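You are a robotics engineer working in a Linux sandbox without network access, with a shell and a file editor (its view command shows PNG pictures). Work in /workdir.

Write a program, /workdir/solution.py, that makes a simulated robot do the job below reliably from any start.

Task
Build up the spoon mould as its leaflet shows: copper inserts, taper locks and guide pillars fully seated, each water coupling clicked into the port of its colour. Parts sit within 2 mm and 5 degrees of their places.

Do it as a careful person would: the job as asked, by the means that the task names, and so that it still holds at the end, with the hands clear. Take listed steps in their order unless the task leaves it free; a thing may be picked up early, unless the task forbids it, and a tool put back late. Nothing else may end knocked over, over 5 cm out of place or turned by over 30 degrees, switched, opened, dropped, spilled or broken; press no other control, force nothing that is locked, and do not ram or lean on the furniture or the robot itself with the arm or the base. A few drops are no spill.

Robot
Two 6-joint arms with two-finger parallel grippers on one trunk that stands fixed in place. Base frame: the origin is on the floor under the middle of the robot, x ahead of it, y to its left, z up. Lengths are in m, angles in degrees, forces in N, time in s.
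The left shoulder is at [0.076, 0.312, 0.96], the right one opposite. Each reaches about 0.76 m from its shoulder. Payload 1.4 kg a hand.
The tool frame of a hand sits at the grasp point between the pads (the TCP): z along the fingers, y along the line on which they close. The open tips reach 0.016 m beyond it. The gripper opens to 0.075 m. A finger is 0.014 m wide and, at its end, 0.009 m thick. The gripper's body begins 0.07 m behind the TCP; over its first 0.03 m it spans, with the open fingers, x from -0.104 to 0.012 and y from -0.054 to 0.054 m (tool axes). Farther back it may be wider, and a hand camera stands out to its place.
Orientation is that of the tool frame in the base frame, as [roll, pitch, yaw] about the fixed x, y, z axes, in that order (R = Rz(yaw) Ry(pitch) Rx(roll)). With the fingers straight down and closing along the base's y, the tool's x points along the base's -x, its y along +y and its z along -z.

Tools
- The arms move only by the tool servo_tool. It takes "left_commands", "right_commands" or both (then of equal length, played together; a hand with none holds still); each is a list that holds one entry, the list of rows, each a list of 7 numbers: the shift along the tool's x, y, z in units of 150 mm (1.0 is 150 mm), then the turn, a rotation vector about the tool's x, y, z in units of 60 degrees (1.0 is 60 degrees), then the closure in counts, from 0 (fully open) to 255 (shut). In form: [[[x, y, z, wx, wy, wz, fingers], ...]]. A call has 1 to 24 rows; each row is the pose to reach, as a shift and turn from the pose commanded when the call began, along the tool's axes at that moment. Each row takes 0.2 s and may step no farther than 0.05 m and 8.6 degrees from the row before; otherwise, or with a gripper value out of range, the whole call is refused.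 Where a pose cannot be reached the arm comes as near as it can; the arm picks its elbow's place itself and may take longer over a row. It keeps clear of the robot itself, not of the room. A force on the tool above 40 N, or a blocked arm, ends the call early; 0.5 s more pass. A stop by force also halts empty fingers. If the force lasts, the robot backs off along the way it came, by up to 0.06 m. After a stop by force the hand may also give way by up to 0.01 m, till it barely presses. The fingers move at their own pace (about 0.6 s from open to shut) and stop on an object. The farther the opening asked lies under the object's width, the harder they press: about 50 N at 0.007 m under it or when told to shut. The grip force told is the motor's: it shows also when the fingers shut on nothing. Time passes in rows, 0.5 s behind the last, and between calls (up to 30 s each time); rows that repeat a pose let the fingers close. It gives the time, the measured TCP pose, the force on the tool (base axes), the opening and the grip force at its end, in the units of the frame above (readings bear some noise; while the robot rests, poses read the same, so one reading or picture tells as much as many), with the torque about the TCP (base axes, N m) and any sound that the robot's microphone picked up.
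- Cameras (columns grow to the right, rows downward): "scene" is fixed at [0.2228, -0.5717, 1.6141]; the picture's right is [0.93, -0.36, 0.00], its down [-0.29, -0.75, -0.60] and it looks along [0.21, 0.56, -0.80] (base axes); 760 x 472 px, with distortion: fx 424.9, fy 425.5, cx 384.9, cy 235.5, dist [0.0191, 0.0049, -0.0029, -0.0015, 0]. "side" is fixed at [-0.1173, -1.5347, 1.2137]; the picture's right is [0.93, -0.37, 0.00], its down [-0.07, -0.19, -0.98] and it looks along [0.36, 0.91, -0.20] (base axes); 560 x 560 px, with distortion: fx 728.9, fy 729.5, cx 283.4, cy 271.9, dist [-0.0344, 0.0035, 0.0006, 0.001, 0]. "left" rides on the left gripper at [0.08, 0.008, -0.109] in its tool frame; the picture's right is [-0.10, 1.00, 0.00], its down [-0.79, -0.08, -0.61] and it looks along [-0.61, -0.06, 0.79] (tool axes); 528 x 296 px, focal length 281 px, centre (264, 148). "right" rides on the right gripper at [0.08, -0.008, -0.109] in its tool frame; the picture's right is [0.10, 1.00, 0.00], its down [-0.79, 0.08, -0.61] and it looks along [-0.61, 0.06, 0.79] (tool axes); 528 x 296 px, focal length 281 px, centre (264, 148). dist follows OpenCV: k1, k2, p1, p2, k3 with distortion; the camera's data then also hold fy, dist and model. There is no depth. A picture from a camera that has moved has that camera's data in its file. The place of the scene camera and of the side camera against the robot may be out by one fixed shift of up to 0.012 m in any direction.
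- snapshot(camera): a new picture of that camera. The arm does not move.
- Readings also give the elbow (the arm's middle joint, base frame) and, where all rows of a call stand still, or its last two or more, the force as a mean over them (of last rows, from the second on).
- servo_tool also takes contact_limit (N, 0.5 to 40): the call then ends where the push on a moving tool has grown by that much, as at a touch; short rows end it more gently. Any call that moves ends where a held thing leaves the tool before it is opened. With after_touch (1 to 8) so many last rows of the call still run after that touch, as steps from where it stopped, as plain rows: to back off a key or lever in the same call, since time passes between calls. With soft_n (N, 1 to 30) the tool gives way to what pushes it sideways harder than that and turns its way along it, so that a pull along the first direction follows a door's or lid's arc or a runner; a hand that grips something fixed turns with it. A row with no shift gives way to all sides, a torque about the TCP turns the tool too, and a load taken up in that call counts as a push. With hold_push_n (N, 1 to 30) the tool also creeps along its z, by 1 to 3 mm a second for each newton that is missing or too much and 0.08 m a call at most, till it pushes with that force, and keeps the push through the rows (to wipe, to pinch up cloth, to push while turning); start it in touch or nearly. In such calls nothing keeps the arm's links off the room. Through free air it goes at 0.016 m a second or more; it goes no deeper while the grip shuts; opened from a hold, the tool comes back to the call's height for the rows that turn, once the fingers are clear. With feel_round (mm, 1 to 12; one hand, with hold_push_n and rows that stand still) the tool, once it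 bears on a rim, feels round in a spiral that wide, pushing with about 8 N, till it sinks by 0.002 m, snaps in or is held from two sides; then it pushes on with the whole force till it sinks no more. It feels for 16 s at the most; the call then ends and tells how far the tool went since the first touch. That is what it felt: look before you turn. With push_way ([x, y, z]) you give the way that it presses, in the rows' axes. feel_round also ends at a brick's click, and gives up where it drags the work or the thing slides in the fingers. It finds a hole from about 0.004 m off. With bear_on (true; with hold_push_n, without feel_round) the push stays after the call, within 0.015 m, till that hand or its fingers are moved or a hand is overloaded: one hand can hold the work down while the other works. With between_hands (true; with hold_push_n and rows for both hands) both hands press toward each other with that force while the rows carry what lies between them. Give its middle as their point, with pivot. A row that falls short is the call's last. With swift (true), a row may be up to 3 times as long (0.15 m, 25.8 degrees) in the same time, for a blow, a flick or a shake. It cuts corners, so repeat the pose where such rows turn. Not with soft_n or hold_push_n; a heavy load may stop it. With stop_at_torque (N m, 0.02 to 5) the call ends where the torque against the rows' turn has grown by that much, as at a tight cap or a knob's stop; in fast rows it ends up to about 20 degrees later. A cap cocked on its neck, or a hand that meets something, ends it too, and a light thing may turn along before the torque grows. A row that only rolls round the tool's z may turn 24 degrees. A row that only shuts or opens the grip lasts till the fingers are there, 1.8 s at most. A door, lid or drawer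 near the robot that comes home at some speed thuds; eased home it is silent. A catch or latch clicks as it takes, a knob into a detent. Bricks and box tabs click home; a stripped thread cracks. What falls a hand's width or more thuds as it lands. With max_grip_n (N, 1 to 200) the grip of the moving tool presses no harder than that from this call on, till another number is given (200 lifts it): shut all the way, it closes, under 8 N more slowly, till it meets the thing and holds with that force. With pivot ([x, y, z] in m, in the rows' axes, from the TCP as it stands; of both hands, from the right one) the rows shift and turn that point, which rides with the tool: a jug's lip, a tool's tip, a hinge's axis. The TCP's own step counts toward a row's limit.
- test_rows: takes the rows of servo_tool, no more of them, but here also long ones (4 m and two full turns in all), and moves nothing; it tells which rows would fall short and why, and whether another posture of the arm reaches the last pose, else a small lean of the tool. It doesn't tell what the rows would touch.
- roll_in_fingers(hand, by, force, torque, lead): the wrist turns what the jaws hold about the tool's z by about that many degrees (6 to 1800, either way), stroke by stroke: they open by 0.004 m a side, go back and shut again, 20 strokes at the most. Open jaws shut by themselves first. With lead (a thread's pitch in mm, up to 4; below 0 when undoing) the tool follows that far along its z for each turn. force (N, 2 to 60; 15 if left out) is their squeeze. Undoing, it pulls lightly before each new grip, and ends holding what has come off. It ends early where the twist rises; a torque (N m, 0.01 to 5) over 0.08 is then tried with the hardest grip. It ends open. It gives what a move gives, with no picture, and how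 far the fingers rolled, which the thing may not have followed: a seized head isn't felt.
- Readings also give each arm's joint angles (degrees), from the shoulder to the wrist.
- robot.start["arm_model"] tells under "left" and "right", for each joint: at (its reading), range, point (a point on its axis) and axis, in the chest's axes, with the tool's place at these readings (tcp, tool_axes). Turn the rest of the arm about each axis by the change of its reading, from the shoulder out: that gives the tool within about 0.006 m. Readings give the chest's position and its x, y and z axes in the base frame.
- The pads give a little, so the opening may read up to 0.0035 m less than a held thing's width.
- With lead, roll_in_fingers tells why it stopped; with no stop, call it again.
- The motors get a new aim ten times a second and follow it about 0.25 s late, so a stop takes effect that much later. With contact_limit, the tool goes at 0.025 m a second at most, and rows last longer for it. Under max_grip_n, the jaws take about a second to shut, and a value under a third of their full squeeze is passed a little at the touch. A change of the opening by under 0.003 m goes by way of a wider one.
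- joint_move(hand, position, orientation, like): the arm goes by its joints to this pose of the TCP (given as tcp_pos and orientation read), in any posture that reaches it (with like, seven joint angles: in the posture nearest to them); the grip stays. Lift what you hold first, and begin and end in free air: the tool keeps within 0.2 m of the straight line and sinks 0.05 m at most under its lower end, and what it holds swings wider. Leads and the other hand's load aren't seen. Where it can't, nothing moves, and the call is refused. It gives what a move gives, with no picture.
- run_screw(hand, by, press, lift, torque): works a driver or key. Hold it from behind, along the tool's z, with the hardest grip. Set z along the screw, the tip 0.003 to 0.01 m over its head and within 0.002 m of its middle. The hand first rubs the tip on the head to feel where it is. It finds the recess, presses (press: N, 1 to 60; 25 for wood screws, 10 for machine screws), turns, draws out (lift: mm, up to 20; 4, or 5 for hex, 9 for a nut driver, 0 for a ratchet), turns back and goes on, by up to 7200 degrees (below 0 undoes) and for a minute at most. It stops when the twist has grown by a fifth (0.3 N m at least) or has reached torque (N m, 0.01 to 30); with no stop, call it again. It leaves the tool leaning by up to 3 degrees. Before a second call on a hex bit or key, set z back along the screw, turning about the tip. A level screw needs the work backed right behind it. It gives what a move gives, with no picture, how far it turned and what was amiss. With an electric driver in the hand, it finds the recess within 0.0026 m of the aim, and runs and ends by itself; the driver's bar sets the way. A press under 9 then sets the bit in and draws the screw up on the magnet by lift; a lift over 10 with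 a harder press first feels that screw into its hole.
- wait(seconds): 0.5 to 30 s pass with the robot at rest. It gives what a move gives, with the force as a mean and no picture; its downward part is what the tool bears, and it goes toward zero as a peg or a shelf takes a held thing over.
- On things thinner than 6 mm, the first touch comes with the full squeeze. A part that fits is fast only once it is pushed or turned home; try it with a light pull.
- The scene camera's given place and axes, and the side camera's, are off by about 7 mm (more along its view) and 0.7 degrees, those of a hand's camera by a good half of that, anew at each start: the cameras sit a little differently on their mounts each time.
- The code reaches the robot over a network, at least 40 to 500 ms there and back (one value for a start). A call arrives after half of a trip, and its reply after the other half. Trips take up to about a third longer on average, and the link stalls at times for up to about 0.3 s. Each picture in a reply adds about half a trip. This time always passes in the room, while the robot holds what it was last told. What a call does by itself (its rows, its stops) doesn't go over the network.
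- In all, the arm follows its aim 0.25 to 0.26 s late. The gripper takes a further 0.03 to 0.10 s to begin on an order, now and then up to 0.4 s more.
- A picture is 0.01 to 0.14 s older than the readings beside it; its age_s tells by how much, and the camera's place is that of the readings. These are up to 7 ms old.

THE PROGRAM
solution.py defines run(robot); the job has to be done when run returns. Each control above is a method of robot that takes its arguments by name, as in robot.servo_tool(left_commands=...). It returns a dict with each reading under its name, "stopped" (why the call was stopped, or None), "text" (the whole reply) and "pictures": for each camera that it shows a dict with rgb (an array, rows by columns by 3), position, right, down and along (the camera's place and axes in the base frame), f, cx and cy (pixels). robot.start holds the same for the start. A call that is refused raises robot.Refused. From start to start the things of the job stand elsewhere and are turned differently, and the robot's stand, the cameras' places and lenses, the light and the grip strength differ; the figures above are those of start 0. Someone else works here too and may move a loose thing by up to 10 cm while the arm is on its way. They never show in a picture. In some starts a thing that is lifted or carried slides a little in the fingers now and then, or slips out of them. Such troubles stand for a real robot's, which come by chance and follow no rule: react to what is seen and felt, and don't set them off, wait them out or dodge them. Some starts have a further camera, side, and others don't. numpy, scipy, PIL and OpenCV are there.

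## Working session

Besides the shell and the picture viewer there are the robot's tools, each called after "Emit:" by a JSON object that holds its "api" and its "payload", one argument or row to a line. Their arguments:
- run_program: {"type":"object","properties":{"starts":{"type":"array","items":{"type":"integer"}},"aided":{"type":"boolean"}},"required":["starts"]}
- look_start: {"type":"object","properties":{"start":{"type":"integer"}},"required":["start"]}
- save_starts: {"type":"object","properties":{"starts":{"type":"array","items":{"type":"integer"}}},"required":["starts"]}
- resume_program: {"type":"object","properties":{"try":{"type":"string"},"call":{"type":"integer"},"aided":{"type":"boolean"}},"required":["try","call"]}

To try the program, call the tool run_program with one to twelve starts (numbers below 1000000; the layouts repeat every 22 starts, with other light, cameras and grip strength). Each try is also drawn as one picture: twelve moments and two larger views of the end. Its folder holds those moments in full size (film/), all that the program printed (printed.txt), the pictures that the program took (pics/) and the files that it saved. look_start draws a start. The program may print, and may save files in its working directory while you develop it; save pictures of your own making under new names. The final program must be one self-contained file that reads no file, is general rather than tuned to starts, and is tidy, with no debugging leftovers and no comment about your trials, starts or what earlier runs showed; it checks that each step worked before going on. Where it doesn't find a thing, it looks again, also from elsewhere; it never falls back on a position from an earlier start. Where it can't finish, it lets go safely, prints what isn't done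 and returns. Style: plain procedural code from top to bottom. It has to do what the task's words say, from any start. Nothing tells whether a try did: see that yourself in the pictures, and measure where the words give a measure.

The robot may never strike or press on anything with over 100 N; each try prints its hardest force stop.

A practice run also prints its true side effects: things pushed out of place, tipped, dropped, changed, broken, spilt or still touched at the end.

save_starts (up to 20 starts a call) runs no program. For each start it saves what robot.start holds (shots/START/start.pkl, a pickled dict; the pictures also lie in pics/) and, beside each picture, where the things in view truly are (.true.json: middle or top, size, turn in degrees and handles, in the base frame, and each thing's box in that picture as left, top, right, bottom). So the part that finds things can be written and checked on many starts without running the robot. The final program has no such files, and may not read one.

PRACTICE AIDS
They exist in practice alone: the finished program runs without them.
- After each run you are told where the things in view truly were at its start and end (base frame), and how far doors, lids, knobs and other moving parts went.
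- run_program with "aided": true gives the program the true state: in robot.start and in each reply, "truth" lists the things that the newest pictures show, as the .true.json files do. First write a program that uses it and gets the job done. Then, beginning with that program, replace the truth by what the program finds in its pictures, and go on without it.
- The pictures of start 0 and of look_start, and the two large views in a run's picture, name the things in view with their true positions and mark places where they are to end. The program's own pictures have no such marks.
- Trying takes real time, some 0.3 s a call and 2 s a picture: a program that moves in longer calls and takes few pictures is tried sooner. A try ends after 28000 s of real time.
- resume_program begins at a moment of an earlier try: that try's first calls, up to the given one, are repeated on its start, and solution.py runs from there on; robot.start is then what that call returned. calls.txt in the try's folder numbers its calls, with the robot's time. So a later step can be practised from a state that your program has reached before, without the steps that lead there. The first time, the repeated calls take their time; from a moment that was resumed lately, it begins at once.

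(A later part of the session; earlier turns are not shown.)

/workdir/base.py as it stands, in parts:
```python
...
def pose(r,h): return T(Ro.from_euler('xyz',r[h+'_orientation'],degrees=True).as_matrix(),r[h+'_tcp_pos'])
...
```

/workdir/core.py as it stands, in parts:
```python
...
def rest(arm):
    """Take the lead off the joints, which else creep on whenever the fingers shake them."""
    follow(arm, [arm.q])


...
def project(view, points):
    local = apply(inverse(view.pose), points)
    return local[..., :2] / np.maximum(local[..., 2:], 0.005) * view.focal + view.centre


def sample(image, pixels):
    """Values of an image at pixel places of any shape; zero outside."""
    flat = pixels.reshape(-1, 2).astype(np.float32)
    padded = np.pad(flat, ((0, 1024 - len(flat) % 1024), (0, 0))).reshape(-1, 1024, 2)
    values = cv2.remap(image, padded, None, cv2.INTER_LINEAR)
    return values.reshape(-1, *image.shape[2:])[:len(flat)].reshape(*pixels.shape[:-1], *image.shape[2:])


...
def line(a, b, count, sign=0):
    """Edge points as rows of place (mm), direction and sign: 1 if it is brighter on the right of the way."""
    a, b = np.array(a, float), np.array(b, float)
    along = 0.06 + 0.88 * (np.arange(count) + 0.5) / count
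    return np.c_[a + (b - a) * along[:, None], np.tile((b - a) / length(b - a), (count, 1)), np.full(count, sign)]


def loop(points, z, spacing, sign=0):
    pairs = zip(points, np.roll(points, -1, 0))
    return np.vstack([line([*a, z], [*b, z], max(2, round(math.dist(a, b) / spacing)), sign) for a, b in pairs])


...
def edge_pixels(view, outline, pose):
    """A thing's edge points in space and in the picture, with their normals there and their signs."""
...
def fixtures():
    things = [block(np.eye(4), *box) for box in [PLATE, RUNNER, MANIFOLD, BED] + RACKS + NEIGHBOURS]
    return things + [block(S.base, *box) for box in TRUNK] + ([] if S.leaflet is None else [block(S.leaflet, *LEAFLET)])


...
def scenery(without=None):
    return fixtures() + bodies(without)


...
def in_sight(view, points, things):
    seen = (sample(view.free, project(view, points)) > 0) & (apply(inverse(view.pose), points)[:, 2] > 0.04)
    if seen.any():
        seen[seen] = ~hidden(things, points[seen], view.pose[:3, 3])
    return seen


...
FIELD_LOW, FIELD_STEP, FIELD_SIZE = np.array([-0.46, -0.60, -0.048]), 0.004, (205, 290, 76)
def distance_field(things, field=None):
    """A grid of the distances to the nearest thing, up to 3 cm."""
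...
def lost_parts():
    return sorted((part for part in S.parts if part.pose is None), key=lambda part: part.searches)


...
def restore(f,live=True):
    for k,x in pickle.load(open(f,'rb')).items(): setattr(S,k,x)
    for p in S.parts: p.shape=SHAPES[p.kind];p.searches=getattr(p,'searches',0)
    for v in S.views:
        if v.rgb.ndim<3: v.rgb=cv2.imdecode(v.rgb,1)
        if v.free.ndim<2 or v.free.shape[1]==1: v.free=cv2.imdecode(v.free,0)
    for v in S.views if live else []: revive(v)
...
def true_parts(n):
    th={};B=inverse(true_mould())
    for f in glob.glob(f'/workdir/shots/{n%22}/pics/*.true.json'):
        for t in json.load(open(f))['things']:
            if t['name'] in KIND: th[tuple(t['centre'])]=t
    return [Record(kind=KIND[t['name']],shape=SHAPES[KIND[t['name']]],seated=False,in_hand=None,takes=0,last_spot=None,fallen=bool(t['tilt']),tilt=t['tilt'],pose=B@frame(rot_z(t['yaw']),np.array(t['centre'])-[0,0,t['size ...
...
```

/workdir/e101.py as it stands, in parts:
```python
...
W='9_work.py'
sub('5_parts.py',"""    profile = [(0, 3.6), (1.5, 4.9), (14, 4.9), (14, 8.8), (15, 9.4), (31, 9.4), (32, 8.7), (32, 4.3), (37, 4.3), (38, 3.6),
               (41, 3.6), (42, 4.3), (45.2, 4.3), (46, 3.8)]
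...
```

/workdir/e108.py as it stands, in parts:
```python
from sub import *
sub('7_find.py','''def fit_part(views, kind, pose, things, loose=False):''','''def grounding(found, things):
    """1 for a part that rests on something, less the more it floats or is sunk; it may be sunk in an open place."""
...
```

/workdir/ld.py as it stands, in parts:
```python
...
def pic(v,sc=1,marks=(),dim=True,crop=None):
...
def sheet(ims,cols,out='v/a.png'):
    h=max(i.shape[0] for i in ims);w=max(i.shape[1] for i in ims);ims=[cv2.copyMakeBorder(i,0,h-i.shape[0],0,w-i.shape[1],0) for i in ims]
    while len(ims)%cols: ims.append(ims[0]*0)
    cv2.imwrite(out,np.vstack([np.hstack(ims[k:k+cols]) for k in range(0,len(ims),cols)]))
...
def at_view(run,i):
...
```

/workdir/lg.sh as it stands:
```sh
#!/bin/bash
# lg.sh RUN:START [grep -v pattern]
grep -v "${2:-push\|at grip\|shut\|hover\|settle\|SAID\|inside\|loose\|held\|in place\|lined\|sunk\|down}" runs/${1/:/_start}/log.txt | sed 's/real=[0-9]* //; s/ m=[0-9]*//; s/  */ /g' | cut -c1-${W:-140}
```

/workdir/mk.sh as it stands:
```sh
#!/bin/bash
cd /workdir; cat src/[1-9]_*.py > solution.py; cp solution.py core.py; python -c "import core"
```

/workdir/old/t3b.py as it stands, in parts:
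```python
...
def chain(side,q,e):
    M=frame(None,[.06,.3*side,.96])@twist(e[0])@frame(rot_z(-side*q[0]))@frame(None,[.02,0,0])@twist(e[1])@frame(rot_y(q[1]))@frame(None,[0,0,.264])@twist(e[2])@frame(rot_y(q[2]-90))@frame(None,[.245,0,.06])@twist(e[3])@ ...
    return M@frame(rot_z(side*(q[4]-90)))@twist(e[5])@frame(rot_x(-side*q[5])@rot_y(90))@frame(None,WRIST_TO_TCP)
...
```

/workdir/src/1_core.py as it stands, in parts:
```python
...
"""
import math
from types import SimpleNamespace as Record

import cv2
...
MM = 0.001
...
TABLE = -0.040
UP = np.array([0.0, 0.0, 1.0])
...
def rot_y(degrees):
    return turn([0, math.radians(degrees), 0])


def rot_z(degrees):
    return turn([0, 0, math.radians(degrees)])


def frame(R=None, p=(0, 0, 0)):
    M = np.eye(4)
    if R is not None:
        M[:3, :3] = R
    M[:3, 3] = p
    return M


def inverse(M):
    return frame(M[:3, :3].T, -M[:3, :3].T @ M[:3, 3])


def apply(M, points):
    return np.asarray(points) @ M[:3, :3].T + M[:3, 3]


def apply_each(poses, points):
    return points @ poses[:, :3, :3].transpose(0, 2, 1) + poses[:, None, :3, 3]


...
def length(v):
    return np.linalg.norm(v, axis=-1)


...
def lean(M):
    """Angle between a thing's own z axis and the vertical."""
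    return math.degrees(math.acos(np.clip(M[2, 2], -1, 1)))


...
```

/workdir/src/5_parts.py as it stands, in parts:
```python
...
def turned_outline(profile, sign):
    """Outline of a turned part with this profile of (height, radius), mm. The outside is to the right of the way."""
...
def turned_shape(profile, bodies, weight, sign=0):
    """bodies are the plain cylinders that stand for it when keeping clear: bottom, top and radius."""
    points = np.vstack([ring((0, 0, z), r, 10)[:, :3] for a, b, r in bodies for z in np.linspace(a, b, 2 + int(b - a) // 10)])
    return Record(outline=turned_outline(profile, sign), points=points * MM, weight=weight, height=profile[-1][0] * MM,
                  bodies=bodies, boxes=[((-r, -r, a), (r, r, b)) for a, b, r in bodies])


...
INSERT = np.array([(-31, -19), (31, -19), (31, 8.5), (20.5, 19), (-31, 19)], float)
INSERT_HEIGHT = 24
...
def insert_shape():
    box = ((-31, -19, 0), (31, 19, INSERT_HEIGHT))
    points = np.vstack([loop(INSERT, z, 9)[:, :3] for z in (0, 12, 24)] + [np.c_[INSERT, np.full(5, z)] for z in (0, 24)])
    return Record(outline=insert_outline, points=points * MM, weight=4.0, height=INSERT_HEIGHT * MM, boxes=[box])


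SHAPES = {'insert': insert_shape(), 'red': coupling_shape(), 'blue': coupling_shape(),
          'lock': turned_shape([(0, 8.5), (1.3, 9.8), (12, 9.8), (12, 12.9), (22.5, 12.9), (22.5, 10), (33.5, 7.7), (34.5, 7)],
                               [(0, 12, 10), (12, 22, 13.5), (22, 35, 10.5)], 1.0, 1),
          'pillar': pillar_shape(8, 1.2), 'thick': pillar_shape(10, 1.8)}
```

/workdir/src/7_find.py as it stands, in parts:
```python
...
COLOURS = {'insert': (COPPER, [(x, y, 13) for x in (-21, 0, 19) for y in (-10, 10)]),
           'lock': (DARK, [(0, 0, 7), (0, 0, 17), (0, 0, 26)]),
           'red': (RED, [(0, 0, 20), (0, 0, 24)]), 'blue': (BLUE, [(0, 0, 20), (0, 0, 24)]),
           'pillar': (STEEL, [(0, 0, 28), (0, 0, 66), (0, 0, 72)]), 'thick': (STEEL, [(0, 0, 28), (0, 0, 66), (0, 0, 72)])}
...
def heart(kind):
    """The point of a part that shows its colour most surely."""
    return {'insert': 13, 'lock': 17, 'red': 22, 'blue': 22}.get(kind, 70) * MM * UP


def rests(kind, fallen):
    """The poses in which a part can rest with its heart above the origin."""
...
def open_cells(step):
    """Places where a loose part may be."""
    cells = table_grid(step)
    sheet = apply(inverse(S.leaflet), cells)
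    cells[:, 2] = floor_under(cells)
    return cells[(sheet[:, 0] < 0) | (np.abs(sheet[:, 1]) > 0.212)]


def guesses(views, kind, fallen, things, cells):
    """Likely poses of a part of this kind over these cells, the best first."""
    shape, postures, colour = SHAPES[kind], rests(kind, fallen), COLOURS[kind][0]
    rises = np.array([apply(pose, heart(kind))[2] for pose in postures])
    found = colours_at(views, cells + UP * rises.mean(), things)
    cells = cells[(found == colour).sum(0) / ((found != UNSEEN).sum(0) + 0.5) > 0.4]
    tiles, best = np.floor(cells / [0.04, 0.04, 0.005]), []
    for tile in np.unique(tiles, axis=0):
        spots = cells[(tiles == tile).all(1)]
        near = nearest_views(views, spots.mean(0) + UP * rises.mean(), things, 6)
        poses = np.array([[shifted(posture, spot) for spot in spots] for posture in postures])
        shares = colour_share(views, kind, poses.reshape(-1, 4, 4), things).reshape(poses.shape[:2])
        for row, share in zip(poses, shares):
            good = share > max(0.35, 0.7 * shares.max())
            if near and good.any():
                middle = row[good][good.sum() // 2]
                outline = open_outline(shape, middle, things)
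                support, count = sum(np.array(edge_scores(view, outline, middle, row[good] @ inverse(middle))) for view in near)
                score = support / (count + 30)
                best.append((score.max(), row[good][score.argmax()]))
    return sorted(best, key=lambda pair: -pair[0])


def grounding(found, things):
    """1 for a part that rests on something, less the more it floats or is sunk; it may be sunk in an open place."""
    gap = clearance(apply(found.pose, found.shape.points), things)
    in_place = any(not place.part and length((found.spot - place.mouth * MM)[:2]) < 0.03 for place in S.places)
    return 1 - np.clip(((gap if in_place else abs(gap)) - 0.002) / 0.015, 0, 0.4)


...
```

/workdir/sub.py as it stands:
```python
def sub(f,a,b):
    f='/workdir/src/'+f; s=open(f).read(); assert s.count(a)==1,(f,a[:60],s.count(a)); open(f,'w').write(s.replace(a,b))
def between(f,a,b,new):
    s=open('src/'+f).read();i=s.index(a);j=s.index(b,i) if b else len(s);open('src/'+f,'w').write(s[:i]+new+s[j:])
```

View /workdir/v/a.png

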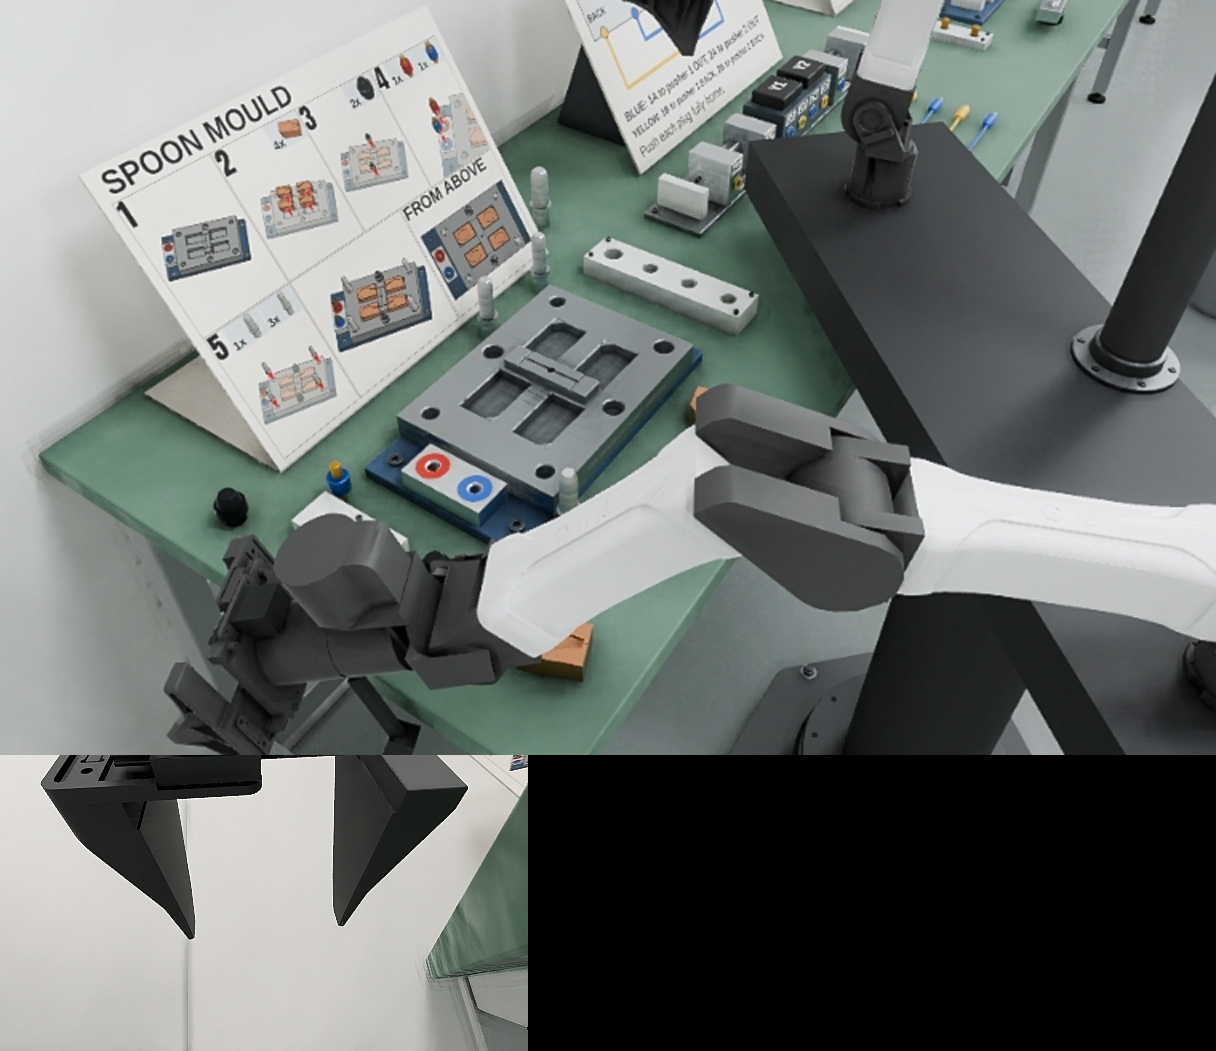

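```bash
cd /workdir; mv exp.py bak/exp_039.py; cat t33.py; cat t82.py; cat t83.py; cat t80.py; for d in runs/03[0-8]_*; do n=$(grep -c "left the" $d/log.txt 2>/dev/null); [ "$n" != 0 ] && echo $d $n $(ls $d/*.pkl | xargs -n1 basename | tr '\n' ' '); done; df -h /workdir | tail -1
```

```text
from ld import *
import io,contextlib
for n in eval(sys.argv[1]):
    views=resurvey(SURV[n]);core.dump(f'v/surv{n}.pkl');t=time.process_time()
    cells=open_cells(.003);o=io.StringIO()
    with contextlib.redirect_stdout(o): doubt=take_stock(views,cells[cells[:,2]==TABLE])
    T=true_parts(n);out=[]
    for l in o.getvalue().split('\n'):
        if l.startswith('   stock'):
            w=l.split();spot=np.array(l.split('[')[1].split(']')[0].split(),float)/1000
            e=min([length((p.pose[:2,3]-spot[:2])) for p in T if p.kind==w[1]])
            out.append(f"{w[1][:3]}{'F'*(w[2]!='fallen=False')} {w[4]}/{w[6]}"+(f' ERR{e*1000:.0f}' if e>.003 else ''))
    print('   ',', '.join(out),'lost',[p.kind for p in lost_parts()],f'{time.process_time()-t:.0f}s')
from ld import *
S=at_view('038:232',59)
c=np.array([.080,-.1826,-.0146]);ims=[]
for i in range(57,82):
    v=S.views[i]
    if in_sight(v,c[None],scenery())[0]: ims.append(text(pic(v,2,[],dim=True,crop=(project(v,c[None])[0],260,220)),f'{i} {length(v.pose[:3,3]-c):.2f} {bool(v.placed)}'))
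sheet(ims[:18],6)
print([ (p.kind,p.last_spot) for p in lost_parts()])
from ld import *
for n in (15,18):
    world(n)
    p=max([p for p in S.parts if p.kind=='lock'],key=lambda p:p.pose[0,3]);arm=min(S.arms,key=lambda a:length(shoulder_of(a)-p.pose[:3,3]))
    c=p.pose[:3,3];h0=bearing(c-shoulder_of(arm));print(n,arm.name,c,length((c-shoulder_of(arm))[:2]),h0,'leaflet',S.leaflet[:3,3])
    things=scenery(p)
    for sw in (-15,-7.5,0,7.5,15):
        out=[]
        for t in (55,57.5,60,62.5,65):
            for b in np.arange(8,-20,-1):
                H=frame(hand_axes(h0+sw,t),c+UP*.034+rot_z(h0+sw)[:,0]*b*MM)@frame(p=-GRIP_POINT)
                if joints_for(arm,H) is not None: break
            P=apply(H,BODY_POINTS*MM);k=min(range(len(things)),key=lambda i:distances(things[i],P).min())
            out.append(f't{t}: b{b} cl{clearance(P,things)/MM:.0f}/{k}')
        print('  ',sw,' | '.join(out))
from ld import *
S=load('038:241');S.field=distance_field(fixtures())
for a in S.arms: a.fix=np.eye(4);a.q=rest_joints(a)
p=[p for p in S.parts if p.kind=='insert' and not p.seated][0]
for o in S.parts:
    if o.kind!='insert': o.pose=frame(p=[1,1,0])
print(p.pose)
f=field_without(p);g=grips_for('insert',3);c,sp,sk=pick_costs(p,g,f,skews_for(p))
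for i in np.argsort(c.min(0))[:10]: print(g[i].note,c[:,i],sk[:,i].tolist())
t=time.process_time();m=best_move(p,S.places[3],f,3);print(m.cost,getattr(m,'note',0),time.process_time()-t)
for P in rests('insert',True)[::24]:
    p.pose=shifted(P,[-.15,-.05,TABLE]);t=time.process_time();m=best_move(p,S.places[3],field_without(p),3);print(P[2,:3],m.cost,getattr(m,'note',0),time.process_time()-t)
runs/030_start158 2 S.pkl S0.pkl S1.pkl
runs/030_start172 4 S.pkl S0.pkl S1.pkl
runs/033_start179 4 S.pkl S0.pkl S1.pkl
runs/033_start184 2 S.pkl S0.pkl S1.pkl
runs/036_start193 2 S.pkl S0.pkl S1.pkl
runs/036_start195 2 S.pkl S0.pkl S1.pkl
runs/036_start197 5 S.pkl S0.pkl S1.pkl
runs/037_start221 2 S.pkl S0.pkl S1.pkl
runs/037_start226 4 S.pkl S0.pkl S1.pkl
runs/038_start232 2 S.pkl S0.pkl S1.pkl
runs/038_start233 2 S.pkl S0.pkl S1.pkl
runs/038_start234 2 S.pkl S0.pkl S1.pkl
runs/038_start237 2 S.pkl S0.pkl S1.pkl
runs/038_start240 4 S.pkl S0.pkl S1.pkl
runs/038_start241 4 S.pkl S0.pkl S1.pkl
/dev/vda        252G  4.5G   77G   6% /
```

```bash
cd /workdir; for d in runs/03[0-8]_*; do awk -v d=$d '/^MOVE/{m=$0;started=1} started&&/claim/{match(m,/v=[0-9]+/); print substr(d,6), substr(m,6,7), substr(m,RSTART,RLENGTH), $0}' $d/log.txt 2>/dev/null | sed 's/  */ /g' | cut -c1-130; done
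```

```text
037_start221 pillar v=52 claim pillar merit 0.74 at [ 127.9 -206. -2. ] lean 0 [0.67]
037_start221 thick [ v=76 claim thick merit 0.73 at [ -44.4 -337. -2. ] lean 0 [0.66]
037_start225 insert v=26 claim insert merit 0.88 at [-166.1 -313. -28. ] lean 0 [0.81, 0.55]
037_start225 blue [- v=53 claim blue merit 0.81 at [-137.8 187.9 -16.9] lean 0 [0.74]
037_start226 insert v=17 claim insert merit 0.95 at [-177.5 1.6 -28.4] lean 0 [0.88, 0.61]
037_start226 red [12 v=45 claim red merit 0.79 at [ 72.4 183.3 -29.8] lean 92 [0.79, 0.78]
037_start226 red [ 9 v=58 claim red merit 0.77 at [ 93.6 192.8 -30.6] lean 94 [0.77, 0.76]
037_start226 pillar v=84 claim pillar merit 0.80 at [ 127.2 -246. -1.5] lean 0 [0.73]
037_start228 pillar v=61 claim pillar merit 0.77 at [111.1 -86.7 -1.8] lean 0 [0.77]
038_start230 insert v=26 claim insert merit 0.97 at [-178.9 16.8 -28.6] lean 0 [0.9, 0.65]
038_start231 insert v=29 claim insert merit 0.87 at [-176. 81.7 -27.9] lean 0 [0.87, 0.58]
038_start232 pillar v=82 claim pillar merit 0.79 at [ 80.1 -182.6 -14.6] lean 60 [0.79, 0.6]
038_start233 lock [1 v=42 claim lock merit 0.77 at [115.9 -12.9 -22.9] lean 0 [0.7]
038_start233 blue [1 v=55 claim blue merit 0.79 at [-138.4 158.4 -29.6] lean 90 [0.79, 0.74]
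038_start233 pillar v=72 claim pillar merit 0.82 at [ 21.5 -289.6 -2.1] lean 0 [0.82]
038_start234 lock [- v=40 claim lock merit 0.86 at [-185.8 -5.2 -22.9] lean 0 [0.86]
038_start236 insert v=25 claim lock merit 0.81 at [-132.4 294.1 -22.7] lean 0 [0.81]
038_start236 pillar v=74 claim pillar merit 0.64 at [ 138.1 -335.1 -2.3] lean 0 [0.57]
038_start237 insert v=33 claim insert merit 0.96 at [-125.4 -313.5 -27.5] lean 0 [0.89, 0.65]
038_start238 lock [- v=35 claim lock merit 0.82 at [-136.7 286.3 -22.1] lean 0 [0.82]
038_start240 insert v=27 claim insert merit 0.74 at [-22.6 48.3 9.8] lean 156 [0.74, 0.7, 0.62, 0.61]
038_start240 insert v=35 claim insert merit 0.97 at [-144.2 172.4 -28.5] lean 0 [0.9, 0.59]
038_start241 insert v=22 claim insert merit 0.89 at [-158.6 -111.4 -28.3] lean 0 [0.89, 0.65]
038_start241 insert v=32 claim insert merit 0.83 at [-15.9 -49.2 11.5] lean 154 [0.83, 0.66, 0.48, 0.44]
038_start241 pillar v=66 claim pillar merit 0.85 at [ -23.7 -258.2 -2.2] lean 0 [0.78]
```

```bash
cd /workdir; python t83.py; for r in 030:158 030:172 033:179 033:184 036:193 036:195 036:197 037:221 037:226 038:232 038:233 038:234 038:237 038:240 038:241; do echo "== $r"; grep -n -B12 "^Trying again: the part has left" runs/${r/:/_start}/log.txt | grep "MOVE\|left the" | sed 's/real=[0-9]* //; s/ m=[0-9]*//; s/  */ /g' | cut -c1-30,95-150 | tr '\n' ' '; echo; grep -A14 "^Trying again: the part has left" runs/${r/:/_start}/log.txt | grep "examine\|found\|claim\|in place" | head -3 | sed 's/  */ /g' | cut -c1-110; done
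```

```text
15 right [ 0.15  0.27 -0.04] 0.7341029696689322 63.107615827363986 leaflet [ 0.16  0.   -0.04]
   -15 t55: b-19 cl-8/2 | t57.5: b-19 cl-14/2 | t60: b-19 cl-14/2 | t62.5: b-19 cl-16/2 | t65: b-19 cl-14/2
   -7.5 t55: b-19 cl-9/0 | t57.5: b-19 cl-9/0 | t60: b-19 cl-9/0 | t62.5: b-19 cl-10/0 | t65: b-14 cl-11/2
   0 t55: b-19 cl-13/0 | t57.5: b-19 cl-12/0 | t60: b-19 cl-13/0 | t62.5: b-18 cl-13/0 | t65: b-12 cl-8/0
   7.5 t55: b-19 cl-12/0 | t57.5: b-19 cl-12/0 | t60: b-19 cl-12/0 | t62.5: b-19 cl-13/0 | t65: b-14 cl-9/0
   15 t55: b-19 cl2/0 | t57.5: b-19 cl2/0 | t60: b-19 cl1/12 | t62.5: b-19 cl-0/12 | t65: b-19 cl-1/12
18 left [ 0.21  0.25 -0.04] 0.709675123453883 0.029973860445548166 leaflet [ 0.15  0.   -0.04]
   -15 t55: b-19 cl21/5 | t57.5: b-11 cl18/5 | t60: b-4 cl13/5 | t62.5: b2 cl6/5 | t65: b8 cl-1/5
   -7.5 t55: b-14 cl7/5 | t57.5: b-6 cl-0/5 | t60: b1 cl-4/5 | t62.5: b7 cl-5/5 | t65: b8 cl-5/5
   0 t55: b-12 cl7/5 | t57.5: b-5 cl-0/5 | t60: b2 cl-7/5 | t62.5: b8 cl-9/5 | t65: b8 cl-10/5
   7.5 t55: b-14 cl7/5 | t57.5: b-7 cl-0/5 | t60: b1 cl-7/5 | t62.5: b7 cl-9/5 | t65: b8 cl-10/5
   15 t55: b-19 cl7/5 | t57.5: b-12 cl-0/5 | t60: b-4 cl-7/5 | t62.5: b2 cl-9/5 | t65: b8 cl-10/5
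== 030:158

== 030:172

== 033:179

== 033:184

== 036:193

== 036:195

== 036:197
149-MOVE pillar [ -23. -261.2].5) [t=674 cpu=250 v=55] 155:Trying again: the part has 
== 037:221

== 037:226

== 038:232

== 038:233

== 038:234

== 038:237

== 038:240

== 038:241
```

```bash
cd /workdir; for r in 030:158 030:172 033:179 033:184 036:193 036:195 036:197 037:221 037:226 038:232 038:233 038:234 038:237 038:240 038:241; do echo "== $r"; awk '/^MOVE/{match($0,/v=[0-9]+/);m=substr($0,1,12) substr($0,RSTART,RLENGTH); if(w){print "   next",substr($0,1,40),substr($0,RSTART,RLENGTH)};w=0} /^Trying.*left the/{print " slip",m;w=1} w&&/examine/{e=$0} w&&/claim/{print "  ",substr($0,1,80)}' runs/${r/:/_start}/log.txt | sed 's/  */ /g' | tr '\n' ';'; echo; done
```

```text
== 030:158
 slip MOVE insert v=26; next MOVE insert [-74.3 248.4] -> [ 31. -47.] v=28;
== 030:172
 slip MOVE lock [-v=34; next MOVE lock [-77. 299.4] -> [-190. -35.] v=43; slip MOVE lock [2v=51; next MOVE red [-98. 131.2] -> [ 24. 147.8] v=72;
== 033:179
 slip MOVE pillar v=63; next MOVE pillar [ 13.5 -313.6] -> [ 66. -1 v=68; slip MOVE pillar v=68; next MOVE pillar [ 14.5 -311.1] -> [ 66. -1 v=71;
== 033:184
 slip MOVE lock [-v=39; next MOVE lock [-47. 189.1] -> [72. -0.] lef v=44;
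== 036:193
 slip MOVE lock [-v=42; next MOVE lock [ -8.3 277.5] -> [-72. 0.] l v=47;
== 036:195
 slip MOVE pillar v=52; next MOVE pillar [111.4 -26. ] -> [ 66. 102.] v=57;
== 036:197
 slip MOVE insert v=29; next MOVE lock [-169.4 230.6] -> [72. -0.] l v=39; slip MOVE pillar v=55; next MOVE pillar [-172.7 -201.5] -> [ 66. 102 v=60; slip MOVE pillar v=68; next MOVE thick [-135.7 -307. ] -> [ -66. -10 v=75;
== 037:221
 slip MOVE thick [v=76; claim thick merit 0.73 at [ -44.4 -337. -2. ] lean 0 [0.66]; next MOVE thick [ -44.4 -337. ] -> [ -66. -10 v=81;
== 037:226
 slip MOVE red [12v=45; claim red merit 0.79 at [ 72.4 183.3 -29.8] lean 92 [0.79, 0.78]; next MOVE red [ 95.3 185.4] -> [-196. 152.8 v=53; slip MOVE pillar v=84; claim pillar merit 0.80 at [ 127.2 -246. -1.5] lean 0 [0.73]; next MOVE pillar [ 127.2 -246. ] -> [-66. 102 v=89;
== 038:232
 slip MOVE pillar v=57; next MOVE pillar [108. -46.4] -> [ 66. -102 v=82;
== 038:233
 slip MOVE pillar v=72; claim pillar merit 0.82 at [ 21.5 -289.6 -2.1] lean 0 [0.82]; next MOVE pillar [ 123.1 -110.4] -> [ 66. -1 v=75;
== 038:234
 slip MOVE lock [-v=40; claim lock merit 0.86 at [-185.8 -5.2 -22.9] lean 0 [0.86]; next MOVE lock [ 67.2 192.6] -> [72. 0.] lef v=43;
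== 038:237
 slip MOVE insert v=33; claim insert merit 0.96 at [-125.4 -313.5 -27.5] lean 0 [0.89, 0.65]; next MOVE insert [-125.4 -313.5] -> [-31. -47 v=38;
== 038:240
 slip MOVE insert v=27; claim insert merit 0.74 at [-22.6 48.3 9.8] lean 156 [0.74, 0.7, 0.62, 0.6; next MOVE insert [-147.1 166.3] -> [-163. -1 v=35; slip MOVE insert v=35; claim insert merit 0.97 at [-144.2 172.4 -28.5] lean 0 [0.9, 0.59]; next MOVE insert [-144.1 172.4] -> [-163. 1 v=40;
== 038:241
 slip MOVE insert v=32; claim insert merit 0.83 at [-15.9 -49.2 11.5] lean 154 [0.83, 0.66, 0.48, 0.; next MOVE lock [-128.3 41.1] -> [72. 0.] r v=43; slip MOVE pillar v=66; claim pillar merit 0.85 at [ -23.7 -258.2 -2.2] lean 0 [0.78]; next MOVE pillar [ 111.5 -163.3] -> [ 66. -1 v=71;
```

```bash
cd /workdir; cp -r src bak/src_ctx040; cat > e110.py <<'E'
from sub import *
between('7_find.py','def guesses(','def grounding(','''def known_depths(view, things):
    """How far off the nearest known thing is at each pixel, and which pixels are clear of the known edges."""
    (height, width), eye = view.free.shape, view.pose[:3, 3]
    pixels = np.mgrid[:height:2, :width:2][::-1].reshape(2, -1).T + 0.5
    rays = view.pose[:3, :3] @ np.c_[(pixels - view.centre) / view.focal, np.ones(len(pixels))].T
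    depths = (TABLE - eye[2]) / np.minimum(rays[2], -0.01)
    for thing in things:
        ways, start = thing.inward[:3, :3] @ rays + 1e-9, apply(thing.inward, eye)[:, None]
        a, b = (-thing.half[:, None] - start) / ways, (thing.half[:, None] - start) / ways
        enters, leaves = np.minimum(a, b).max(0), np.maximum(a, b).min(0)
        depths = np.where((0 < enters) & (enters < leaves), np.minimum(depths, enters), depths)
    depths = depths.reshape(-1, (width + 1) // 2).astype(np.float32)
    edges = np.abs(cv2.Laplacian(1 / depths, -1, borderType=cv2.BORDER_REPLICATE)) * depths > 0.003
    depths, edges = (cv2.resize(x, (width, height), interpolation=cv2.INTER_NEAREST) for x in (depths, edges.astype(np.uint8)))
    _, pixels, normals, _ = edge_pixels(view, mould_outline, np.eye(4))
    strokes = pixels[:, None] + normals[:, None, ::-1] * [[4, -4], [-4, 4]]
    cv2.polylines(edges, np.clip(strokes, -4000, 4000).round().astype(np.int32), False, 1, 3)
    return np.where(view.free > 0, depths, 0), edges == 0


def glance(view, points):
    """Row and column of points in a view whose depths are known, and which of them show."""
    local = apply(inverse(view.pose), points)
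    pixels = local[..., :2] / np.maximum(local[..., 2:], 0.005) * view.focal + view.centre
    columns, rows = np.moveaxis(np.clip(pixels + 0.5, 0, np.subtract(view.free.shape[::-1], 1)).astype(int), -1, 0)
    return (rows, columns), (0.04 < local[..., 2]) & (local[..., 2] < view.depths[rows, columns] + 0.002)


def colour_votes(views, colour, points):
    """For each point, in how many views it has this colour and in how many it shows."""
    votes = np.zeros((2, *points.shape[:-1]))
    for view in views:
        where, shows = glance(view, points)
        votes += shows & (view.labels[where] == colour), shows
    return votes


def edge_votes(view, kind, poses):
    """For each pose of a part, how well new edges in a view bear it out, and by how many points."""
    eye, poses = view.pose[:3, 3], poses.copy()
    if kind != 'insert':
        poses[:, :3, 1] = np.cross(poses[:, :3, 2], eye - poses[:, :3, 3])
        poses[:, :3, 1] /= length(poses[:, :3, 1])[:, None]
        poses[:, :3, 0] = np.cross(poses[:, :3, 1], poses[:, :3, 2])
    sketch = SHAPES[kind].sketch
    points, ahead = (apply_each(poses, (sketch[:, :3] + step * sketch[:, 3:6]) * MM) for step in (0, 1))
    (where, shows), way = glance(view, points), project(view, ahead) - project(view, points)
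    across, along = view.ridges[where][..., 0], view.ridges[where][..., 1]
    support = (across * (way[..., 1] ** 2 - way[..., 0] ** 2) - 2 * along * way[..., 0] * way[..., 1]) / ((way ** 2).sum(2) + 1e-9)
    counts = shows & view.plain[where]
    return np.array([(support * counts).sum(1), counts.sum(1)])


def ball_heights(field, radius):
    """Over each cell of a distance field, the height at which the middle of a ball comes to rest."""
    heights = (FIELD_LOW[2] + FIELD_STEP * np.arange(FIELD_SIZE[2])).astype(np.float32)
    return np.maximum(np.where(field < radius, heights + np.minimum(radius - field, FIELD_STEP), -1).max(2), TABLE + radius)


def propped_poses(shape, cells, field):
    """For each heading and cell, the pose in which a turned part lies lowest with its middle over the cell."""
    balls = [(z * MM - shape.height / 2, r) for a, b, r in shape.bodies for z in np.linspace(a + 2, b - 2, 1 + (b - a) // 9)]
    floors = {r: ball_heights(field, r * MM) for _, r in balls}
    for yaw in np.arange(0, 360, 7.5):
        turns = np.array([rot_z(yaw) @ rot_y(tilt) for tilt in range(30, 151, 4)])
        axes = turns[:, :, 2]
        heights = np.max([sample(floors[r], ((cells[:, None] + axes * z - FIELD_LOW) / FIELD_STEP)[..., 1::-1]) - axes[:, 2] * z
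                          for z, r in balls], 0)
        poses = np.tile(np.eye(4), (len(cells), 1, 1))
        poses[:, :3, :3] = turns[heights.argmin(1)]
        poses[:, :3, 3] = np.c_[cells[:, :2], heights.min(1)] - poses[:, :3, 2] * shape.height / 2
        yield poses


def guesses(views, kind, fallen, things, cells):
    """Likely poses of a part of this kind over these cells, the best first."""
    shape, postures, (colour, probes) = SHAPES[kind], rests(kind, fallen), COLOURS[kind]
    rises = np.arange(0.01, 0.04, 0.008) if fallen else [apply(postures[0], heart(kind))[2]]
    agree, show = colour_votes(views, colour, cells[:, None] + np.outer(rises, UP))
    cells = cells[(agree / (show + 0.5)).max(1) > 0.4]
    batches = [frame(p=(0, 0, 0)) @ posture + np.pad(cells[:, :, None], ((0, 0), (0, 1), (3, 0))) for posture in postures]
    best = []
    for poses in chain(batches, propped_poses(shape, cells, distance_field(bodies(), S.field)) if fallen and kind != 'insert' else []):
        agree, show = colour_votes(views, colour, apply_each(poses, np.array(probes) * MM)).sum(2)
        poses = poses[agree / (show + 0.5 * len(probes)) > 0.35]
        support, count = sum(edge_votes(view, kind, poses) for view in views)
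        score = support / (count + 30)
        best += [(score[i], poses[i]) for i in np.argsort(-score)[:60]]
    return sorted(best, key=lambda pair: -pair[0])


''')
sub('1_core.py','import math\n','import math\nfrom itertools import chain\n')
sub('5_parts.py','''    return Record(outline=turned_outline(profile, sign), points=points * MM, weight=weight, height=profile[-1][0] * MM,
                  bodies=bodies,''','''    flanks = [line((0, way * r0, z0), (0, way * r1, z1), round((z1 - z0) / 6 + 0.3))
              for (z0, r0), (z1, r1) in zip(profile, profile[1:]) for way in (1, -1) if z1 - z0 > 2.9]
    ends = [line((0, -r / 2, z), (0, r / 2, z), 2) for z, r in (profile[0], profile[-1])]
    return Record(outline=turned_outline(profile, sign), points=points * MM, weight=weight, height=profile[-1][0] * MM,
                  sketch=np.vstack(flanks + ends), bodies=bodies,''')
sub('5_parts.py','''    return Record(outline=insert_outline, points=points * MM,''','''    sketch = np.vstack([loop(INSERT, z, 14) for z in (0, INSERT_HEIGHT)] + [line([*a, 0], [*a, INSERT_HEIGHT], 2) for a in INSERT])
    return Record(outline=insert_outline, sketch=sketch, points=points * MM,''')
E
python e110.py; ./mk.sh; cat > t86.py <<'E'
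from ld import *
def case(run,i0,i1,kind,true,around=None,radius=.125):
    S=at_view(run,i0);views=S.views[i0:i1]
    if not lost_parts() or kind not in [p.kind for p in lost_parts()]: print('not lost',[p.kind for p in lost_parts()])
    things=scenery();cells=open_cells(.003);around=lost_parts()[0].last_spot if around is None else around
    cells=cells[length(cells[:,:2]-np.array(true[:2])/1000)<radius]
    t=time.process_time()
    for v in views: v.depths,v.plain=known_depths(v,things)
    t1=time.process_time();G=guesses(views,kind,True,things,cells);t2=time.process_time()
    c=np.array([apply(P,UP*SHAPES[kind].height/2) for s,P in G])/MM;out=[];used=np.zeros(len(G),bool)
    for i in range(len(G)):
        if not used[i]:
            used|=length(c-c[i])<15;out.append(f"{G[i][0]:.2f}{'*' if length(c[i]-true)<12 else ''}:{c[i].round().astype(int).tolist()}l{lean(G[i][1]):.0f}")
            if len(out)>5: break
    print(run,len(views),f'{t1-t:.1f}s {t2-t1:.1f}s',*out)
    return views
if __name__=='__main__':
    for i1 in (61,63,67,71): v=case('038:232',59,i1,'pillar',[80,-182.6,-14.6])
    sheet([np.dstack([x.plain*200+55]*3).astype(np.uint8)[::-1,::-1]//255*0+pic(x)*x.plain[::-1,::-1,None] for x in v[:6]],3)
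E
python t86.py
```

```text
038:232 2 0.1s 8.6s 0.26*:[80, -186, -12]l58 0.25:[83, -179, -29]l94 0.23:[143, -126, -18]l86 0.22:[86, -160, -29]l94 0.21:[77, -168, -11]l78 0.20:[97, -191, -29]l94
038:232 4 0.3s 10.6s 0.27:[143, -126, -18]l86 0.27*:[80, -186, -12]l58 0.27:[83, -179, -29]l94 0.26:[76, -166, -16]l94 0.25:[143, -90, -19]l86 0.24:[143, -111, -18]l86
038:232 8 0.5s 18.7s 0.37:[83, -188, -29]l94 0.35*:[80, -186, -12]l58 0.32:[76, -163, -16]l94 0.31:[83, -157, -29]l94 0.30:[143, -126, -18]l86 0.29:[143, -111, -18]l94
038:232 12 0.7s 19.0s 0.38*:[80, -186, -12]l58 0.35:[94, -184, -29]l94 0.34:[76, -163, -16]l94 0.32:[143, -126, -18]l86 0.30:[80, -201, -5]l106 0.29:[83, -157, -29]l94
```

View /workdir/v/a.png

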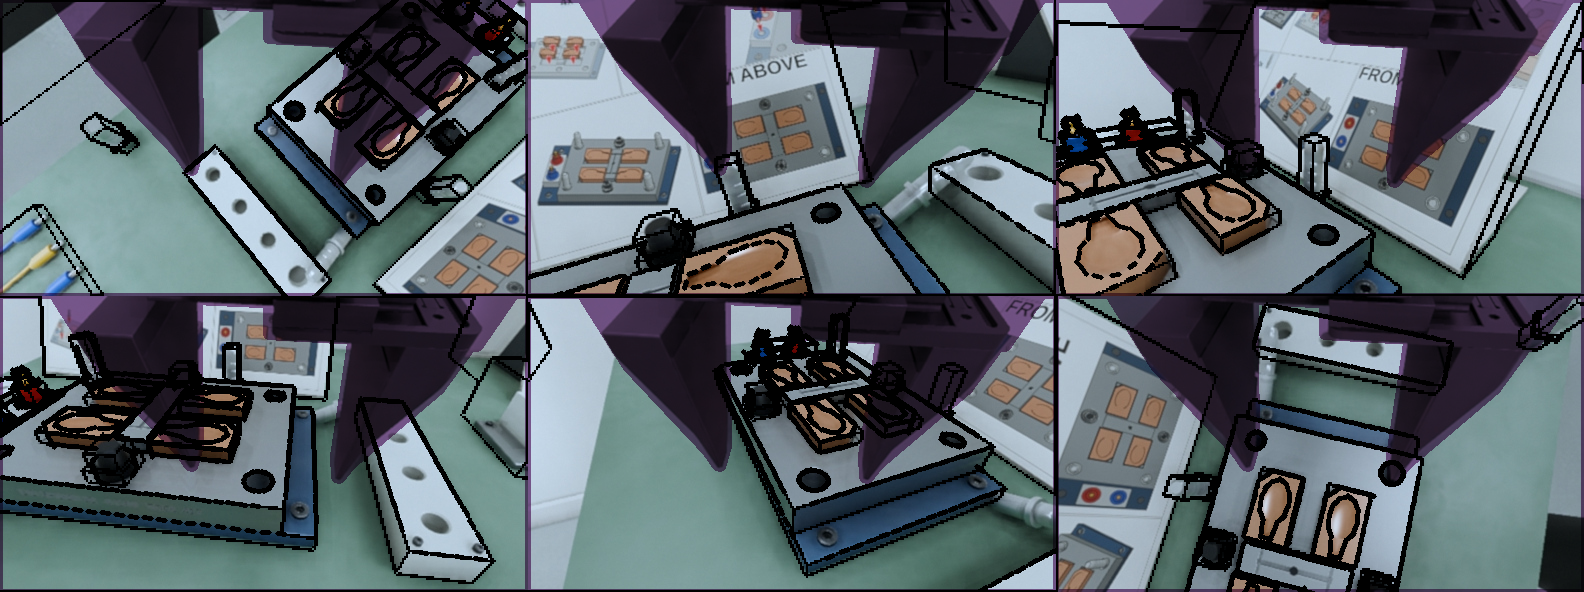

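```bash
cd /workdir; cat > t87.py <<'E'
from ld import *
PAL=np.array([(0,0,0),(255,0,255),(0,110,0),(255,255,255),(0,128,255),(40,40,40),(0,0,255),(255,0,0)],np.uint8)[:,::-1]
ims=[]
for run,idx,c in (('038:232',(59,60,62,63,64,66),[.080,-.1826,-.0146]),):
  S=at_view(run,59)
  for i in idx:
    v=S.views[i];u=project(v,np.array([c]))[0]
    ims.append(pic(v,2,[],crop=(u,240,200)));w=Record(**{**vars(v),'rgb':PAL[v.labels]});ims.append(pic(w,2,[],crop=(u,240,200)))
core.restore('v/surv7.pkl');p=[p for p in true_parts(7) if p.tilt and p.kind=='pillar'][0];c=apply(p.pose,[0,0,.01])
for v in [v for v in S.views if in_sight(v,c[None],fixtures())[0]][:3]:
    u=project(v,np.array([c]))[0]
    ims.append(pic(v,2,[],crop=(u,240,200)));w=Record(**{**vars(v),'rgb':PAL[v.labels]});ims.append(pic(w,2,[],crop=(u,240,200)))
sheet(ims,6)
E
python t87.py; ./lg.sh 036:197 | sed -n '/v=68/,/v=76/p' | head -30
```

```text
MOVE pillar [ 111.8 -163.2] -> [-66. 102.] right 0.7 (0, (0, 45.0, 45, 0), [0, 0], 0.1, 0.6) [t=874 cpu=266 v=68]
 stock thick fallen=False merit 0.48 views 2 colour 0.80 at [ -76.2 -132.9 11.8] lean 0 looked=False [0.48, 0.46]
 stock pillar fallen=True merit 0.70 views 1 colour 0.73 at [ 149.3 -179.7 -36.2] lean 91 looked=False [0.7, 0.69, 0.57, 0.55]
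 stock thick fallen=False merit 0.48 views 2 colour 0.80 at [ -76.2 -132.9 11.8] lean 0 looked=False [0.48, 0.46]
 stock pillar fallen=True merit 0.59 views 3 colour 0.87 at [ 144.8 -178. -29.6] lean 94 looked=True [0.59, 0.57, 0.53, 0.49]
 stock pillar fallen=True merit 0.52 views 1 colour 0.67 at [ 0.7 -41.1 7.6] lean 91 looked=False [0.52, 0.5, 0.0, 0.0]
 stock thick fallen=True merit 0.48 views 2 colour 0.80 at [ -60. -208.9 -7.9] lean 87 looked=False [0.48, 0.46, 0.45, 0.39]
 stock thick fallen=True merit 0.47 views 1 colour 0.57 at [163.8 34.6 -27. ] lean 96 looked=False [0.47, 0.44, 0.0, 0.0]
 stock thick fallen=True merit 0.46 views 2 colour 0.80 at [ -51.2 -111.9 0.5] lean 84 looked=False [0.46, 0.45, 0.0, 0.0]
 stock thick fallen=True merit 0.44 views 3 colour 0.82 at [ 53.3 -208.9 -8.3] lean 90 looked=False [0.44, 0.43, 0.36, 0.32]
 stock thick fallen=True merit 0.42 views 2 colour 0.73 at [-80.1 -83.6 -0.4] lean 84 looked=False [0.42, 0.39, 0.37, 0.37]
 stock thick fallen=True merit 0.42 views 4 colour 0.53 at [ 43.2 -111.1 -17.2] lean 95 looked=False [0.42, 0.4, 0.0, 0.0]
 stock pillar fallen=True merit 0.41 views 2 colour 0.73 at [165.8 -48. -30.5] lean 88 looked=False [0.41, 0.4, 0.0, 0.0]
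 stock thick fallen=False merit 0.43 views 3 colour 0.63 at [ -78.6 -134. 12. ] lean 0 looked=False [0.43, 0.41]
 stock pillar fallen=True merit 0.61 views 4 colour 0.89 at [ 145.1 -177.8 -29.8] lean 95 looked=True [0.61, 0.57, 0.52, 0.51]
 stock thick fallen=True merit 0.48 views 2 colour 0.80 at [ -60. -208.9 -7.9] lean 87 looked=False [0.48, 0.46, 0.45, 0.39]
 stock pillar fallen=True merit 0.46 views 5 colour 0.57 at [ 38.8 -118.8 -17.1] lean 93 looked=False [0.46, 0.31, 0.0, 0.0]
 stock thick fallen=True merit 0.45 views 2 colour 0.67 at [166.1 36.3 -31.2] lean 95 looked=False [0.45, 0.41, 0.0, 0.0]
 stock pillar fallen=True merit 0.43 views 2 colour 0.82 at [ -51.6 -113.9 1. ] lean 84 looked=False [0.43, 0.4, 0.39, 0.39]
 stock pillar fallen=True merit 0.43 views 1 colour 0.73 at [-15.2 -2. 22.3] lean 92 looked=False [0.43, 0.37, 0.33, 0.29]
MOVE thick [-135.7 -307. ] -> [ -66. -102.] right 0.0 (0, (0, 20.0, 45, 0), [0, 0], 0.0, 0.0) [t=977 cpu=357 v=75]
Not done: insert, pillar
END [t=1149 cpu=410 v=88]
```

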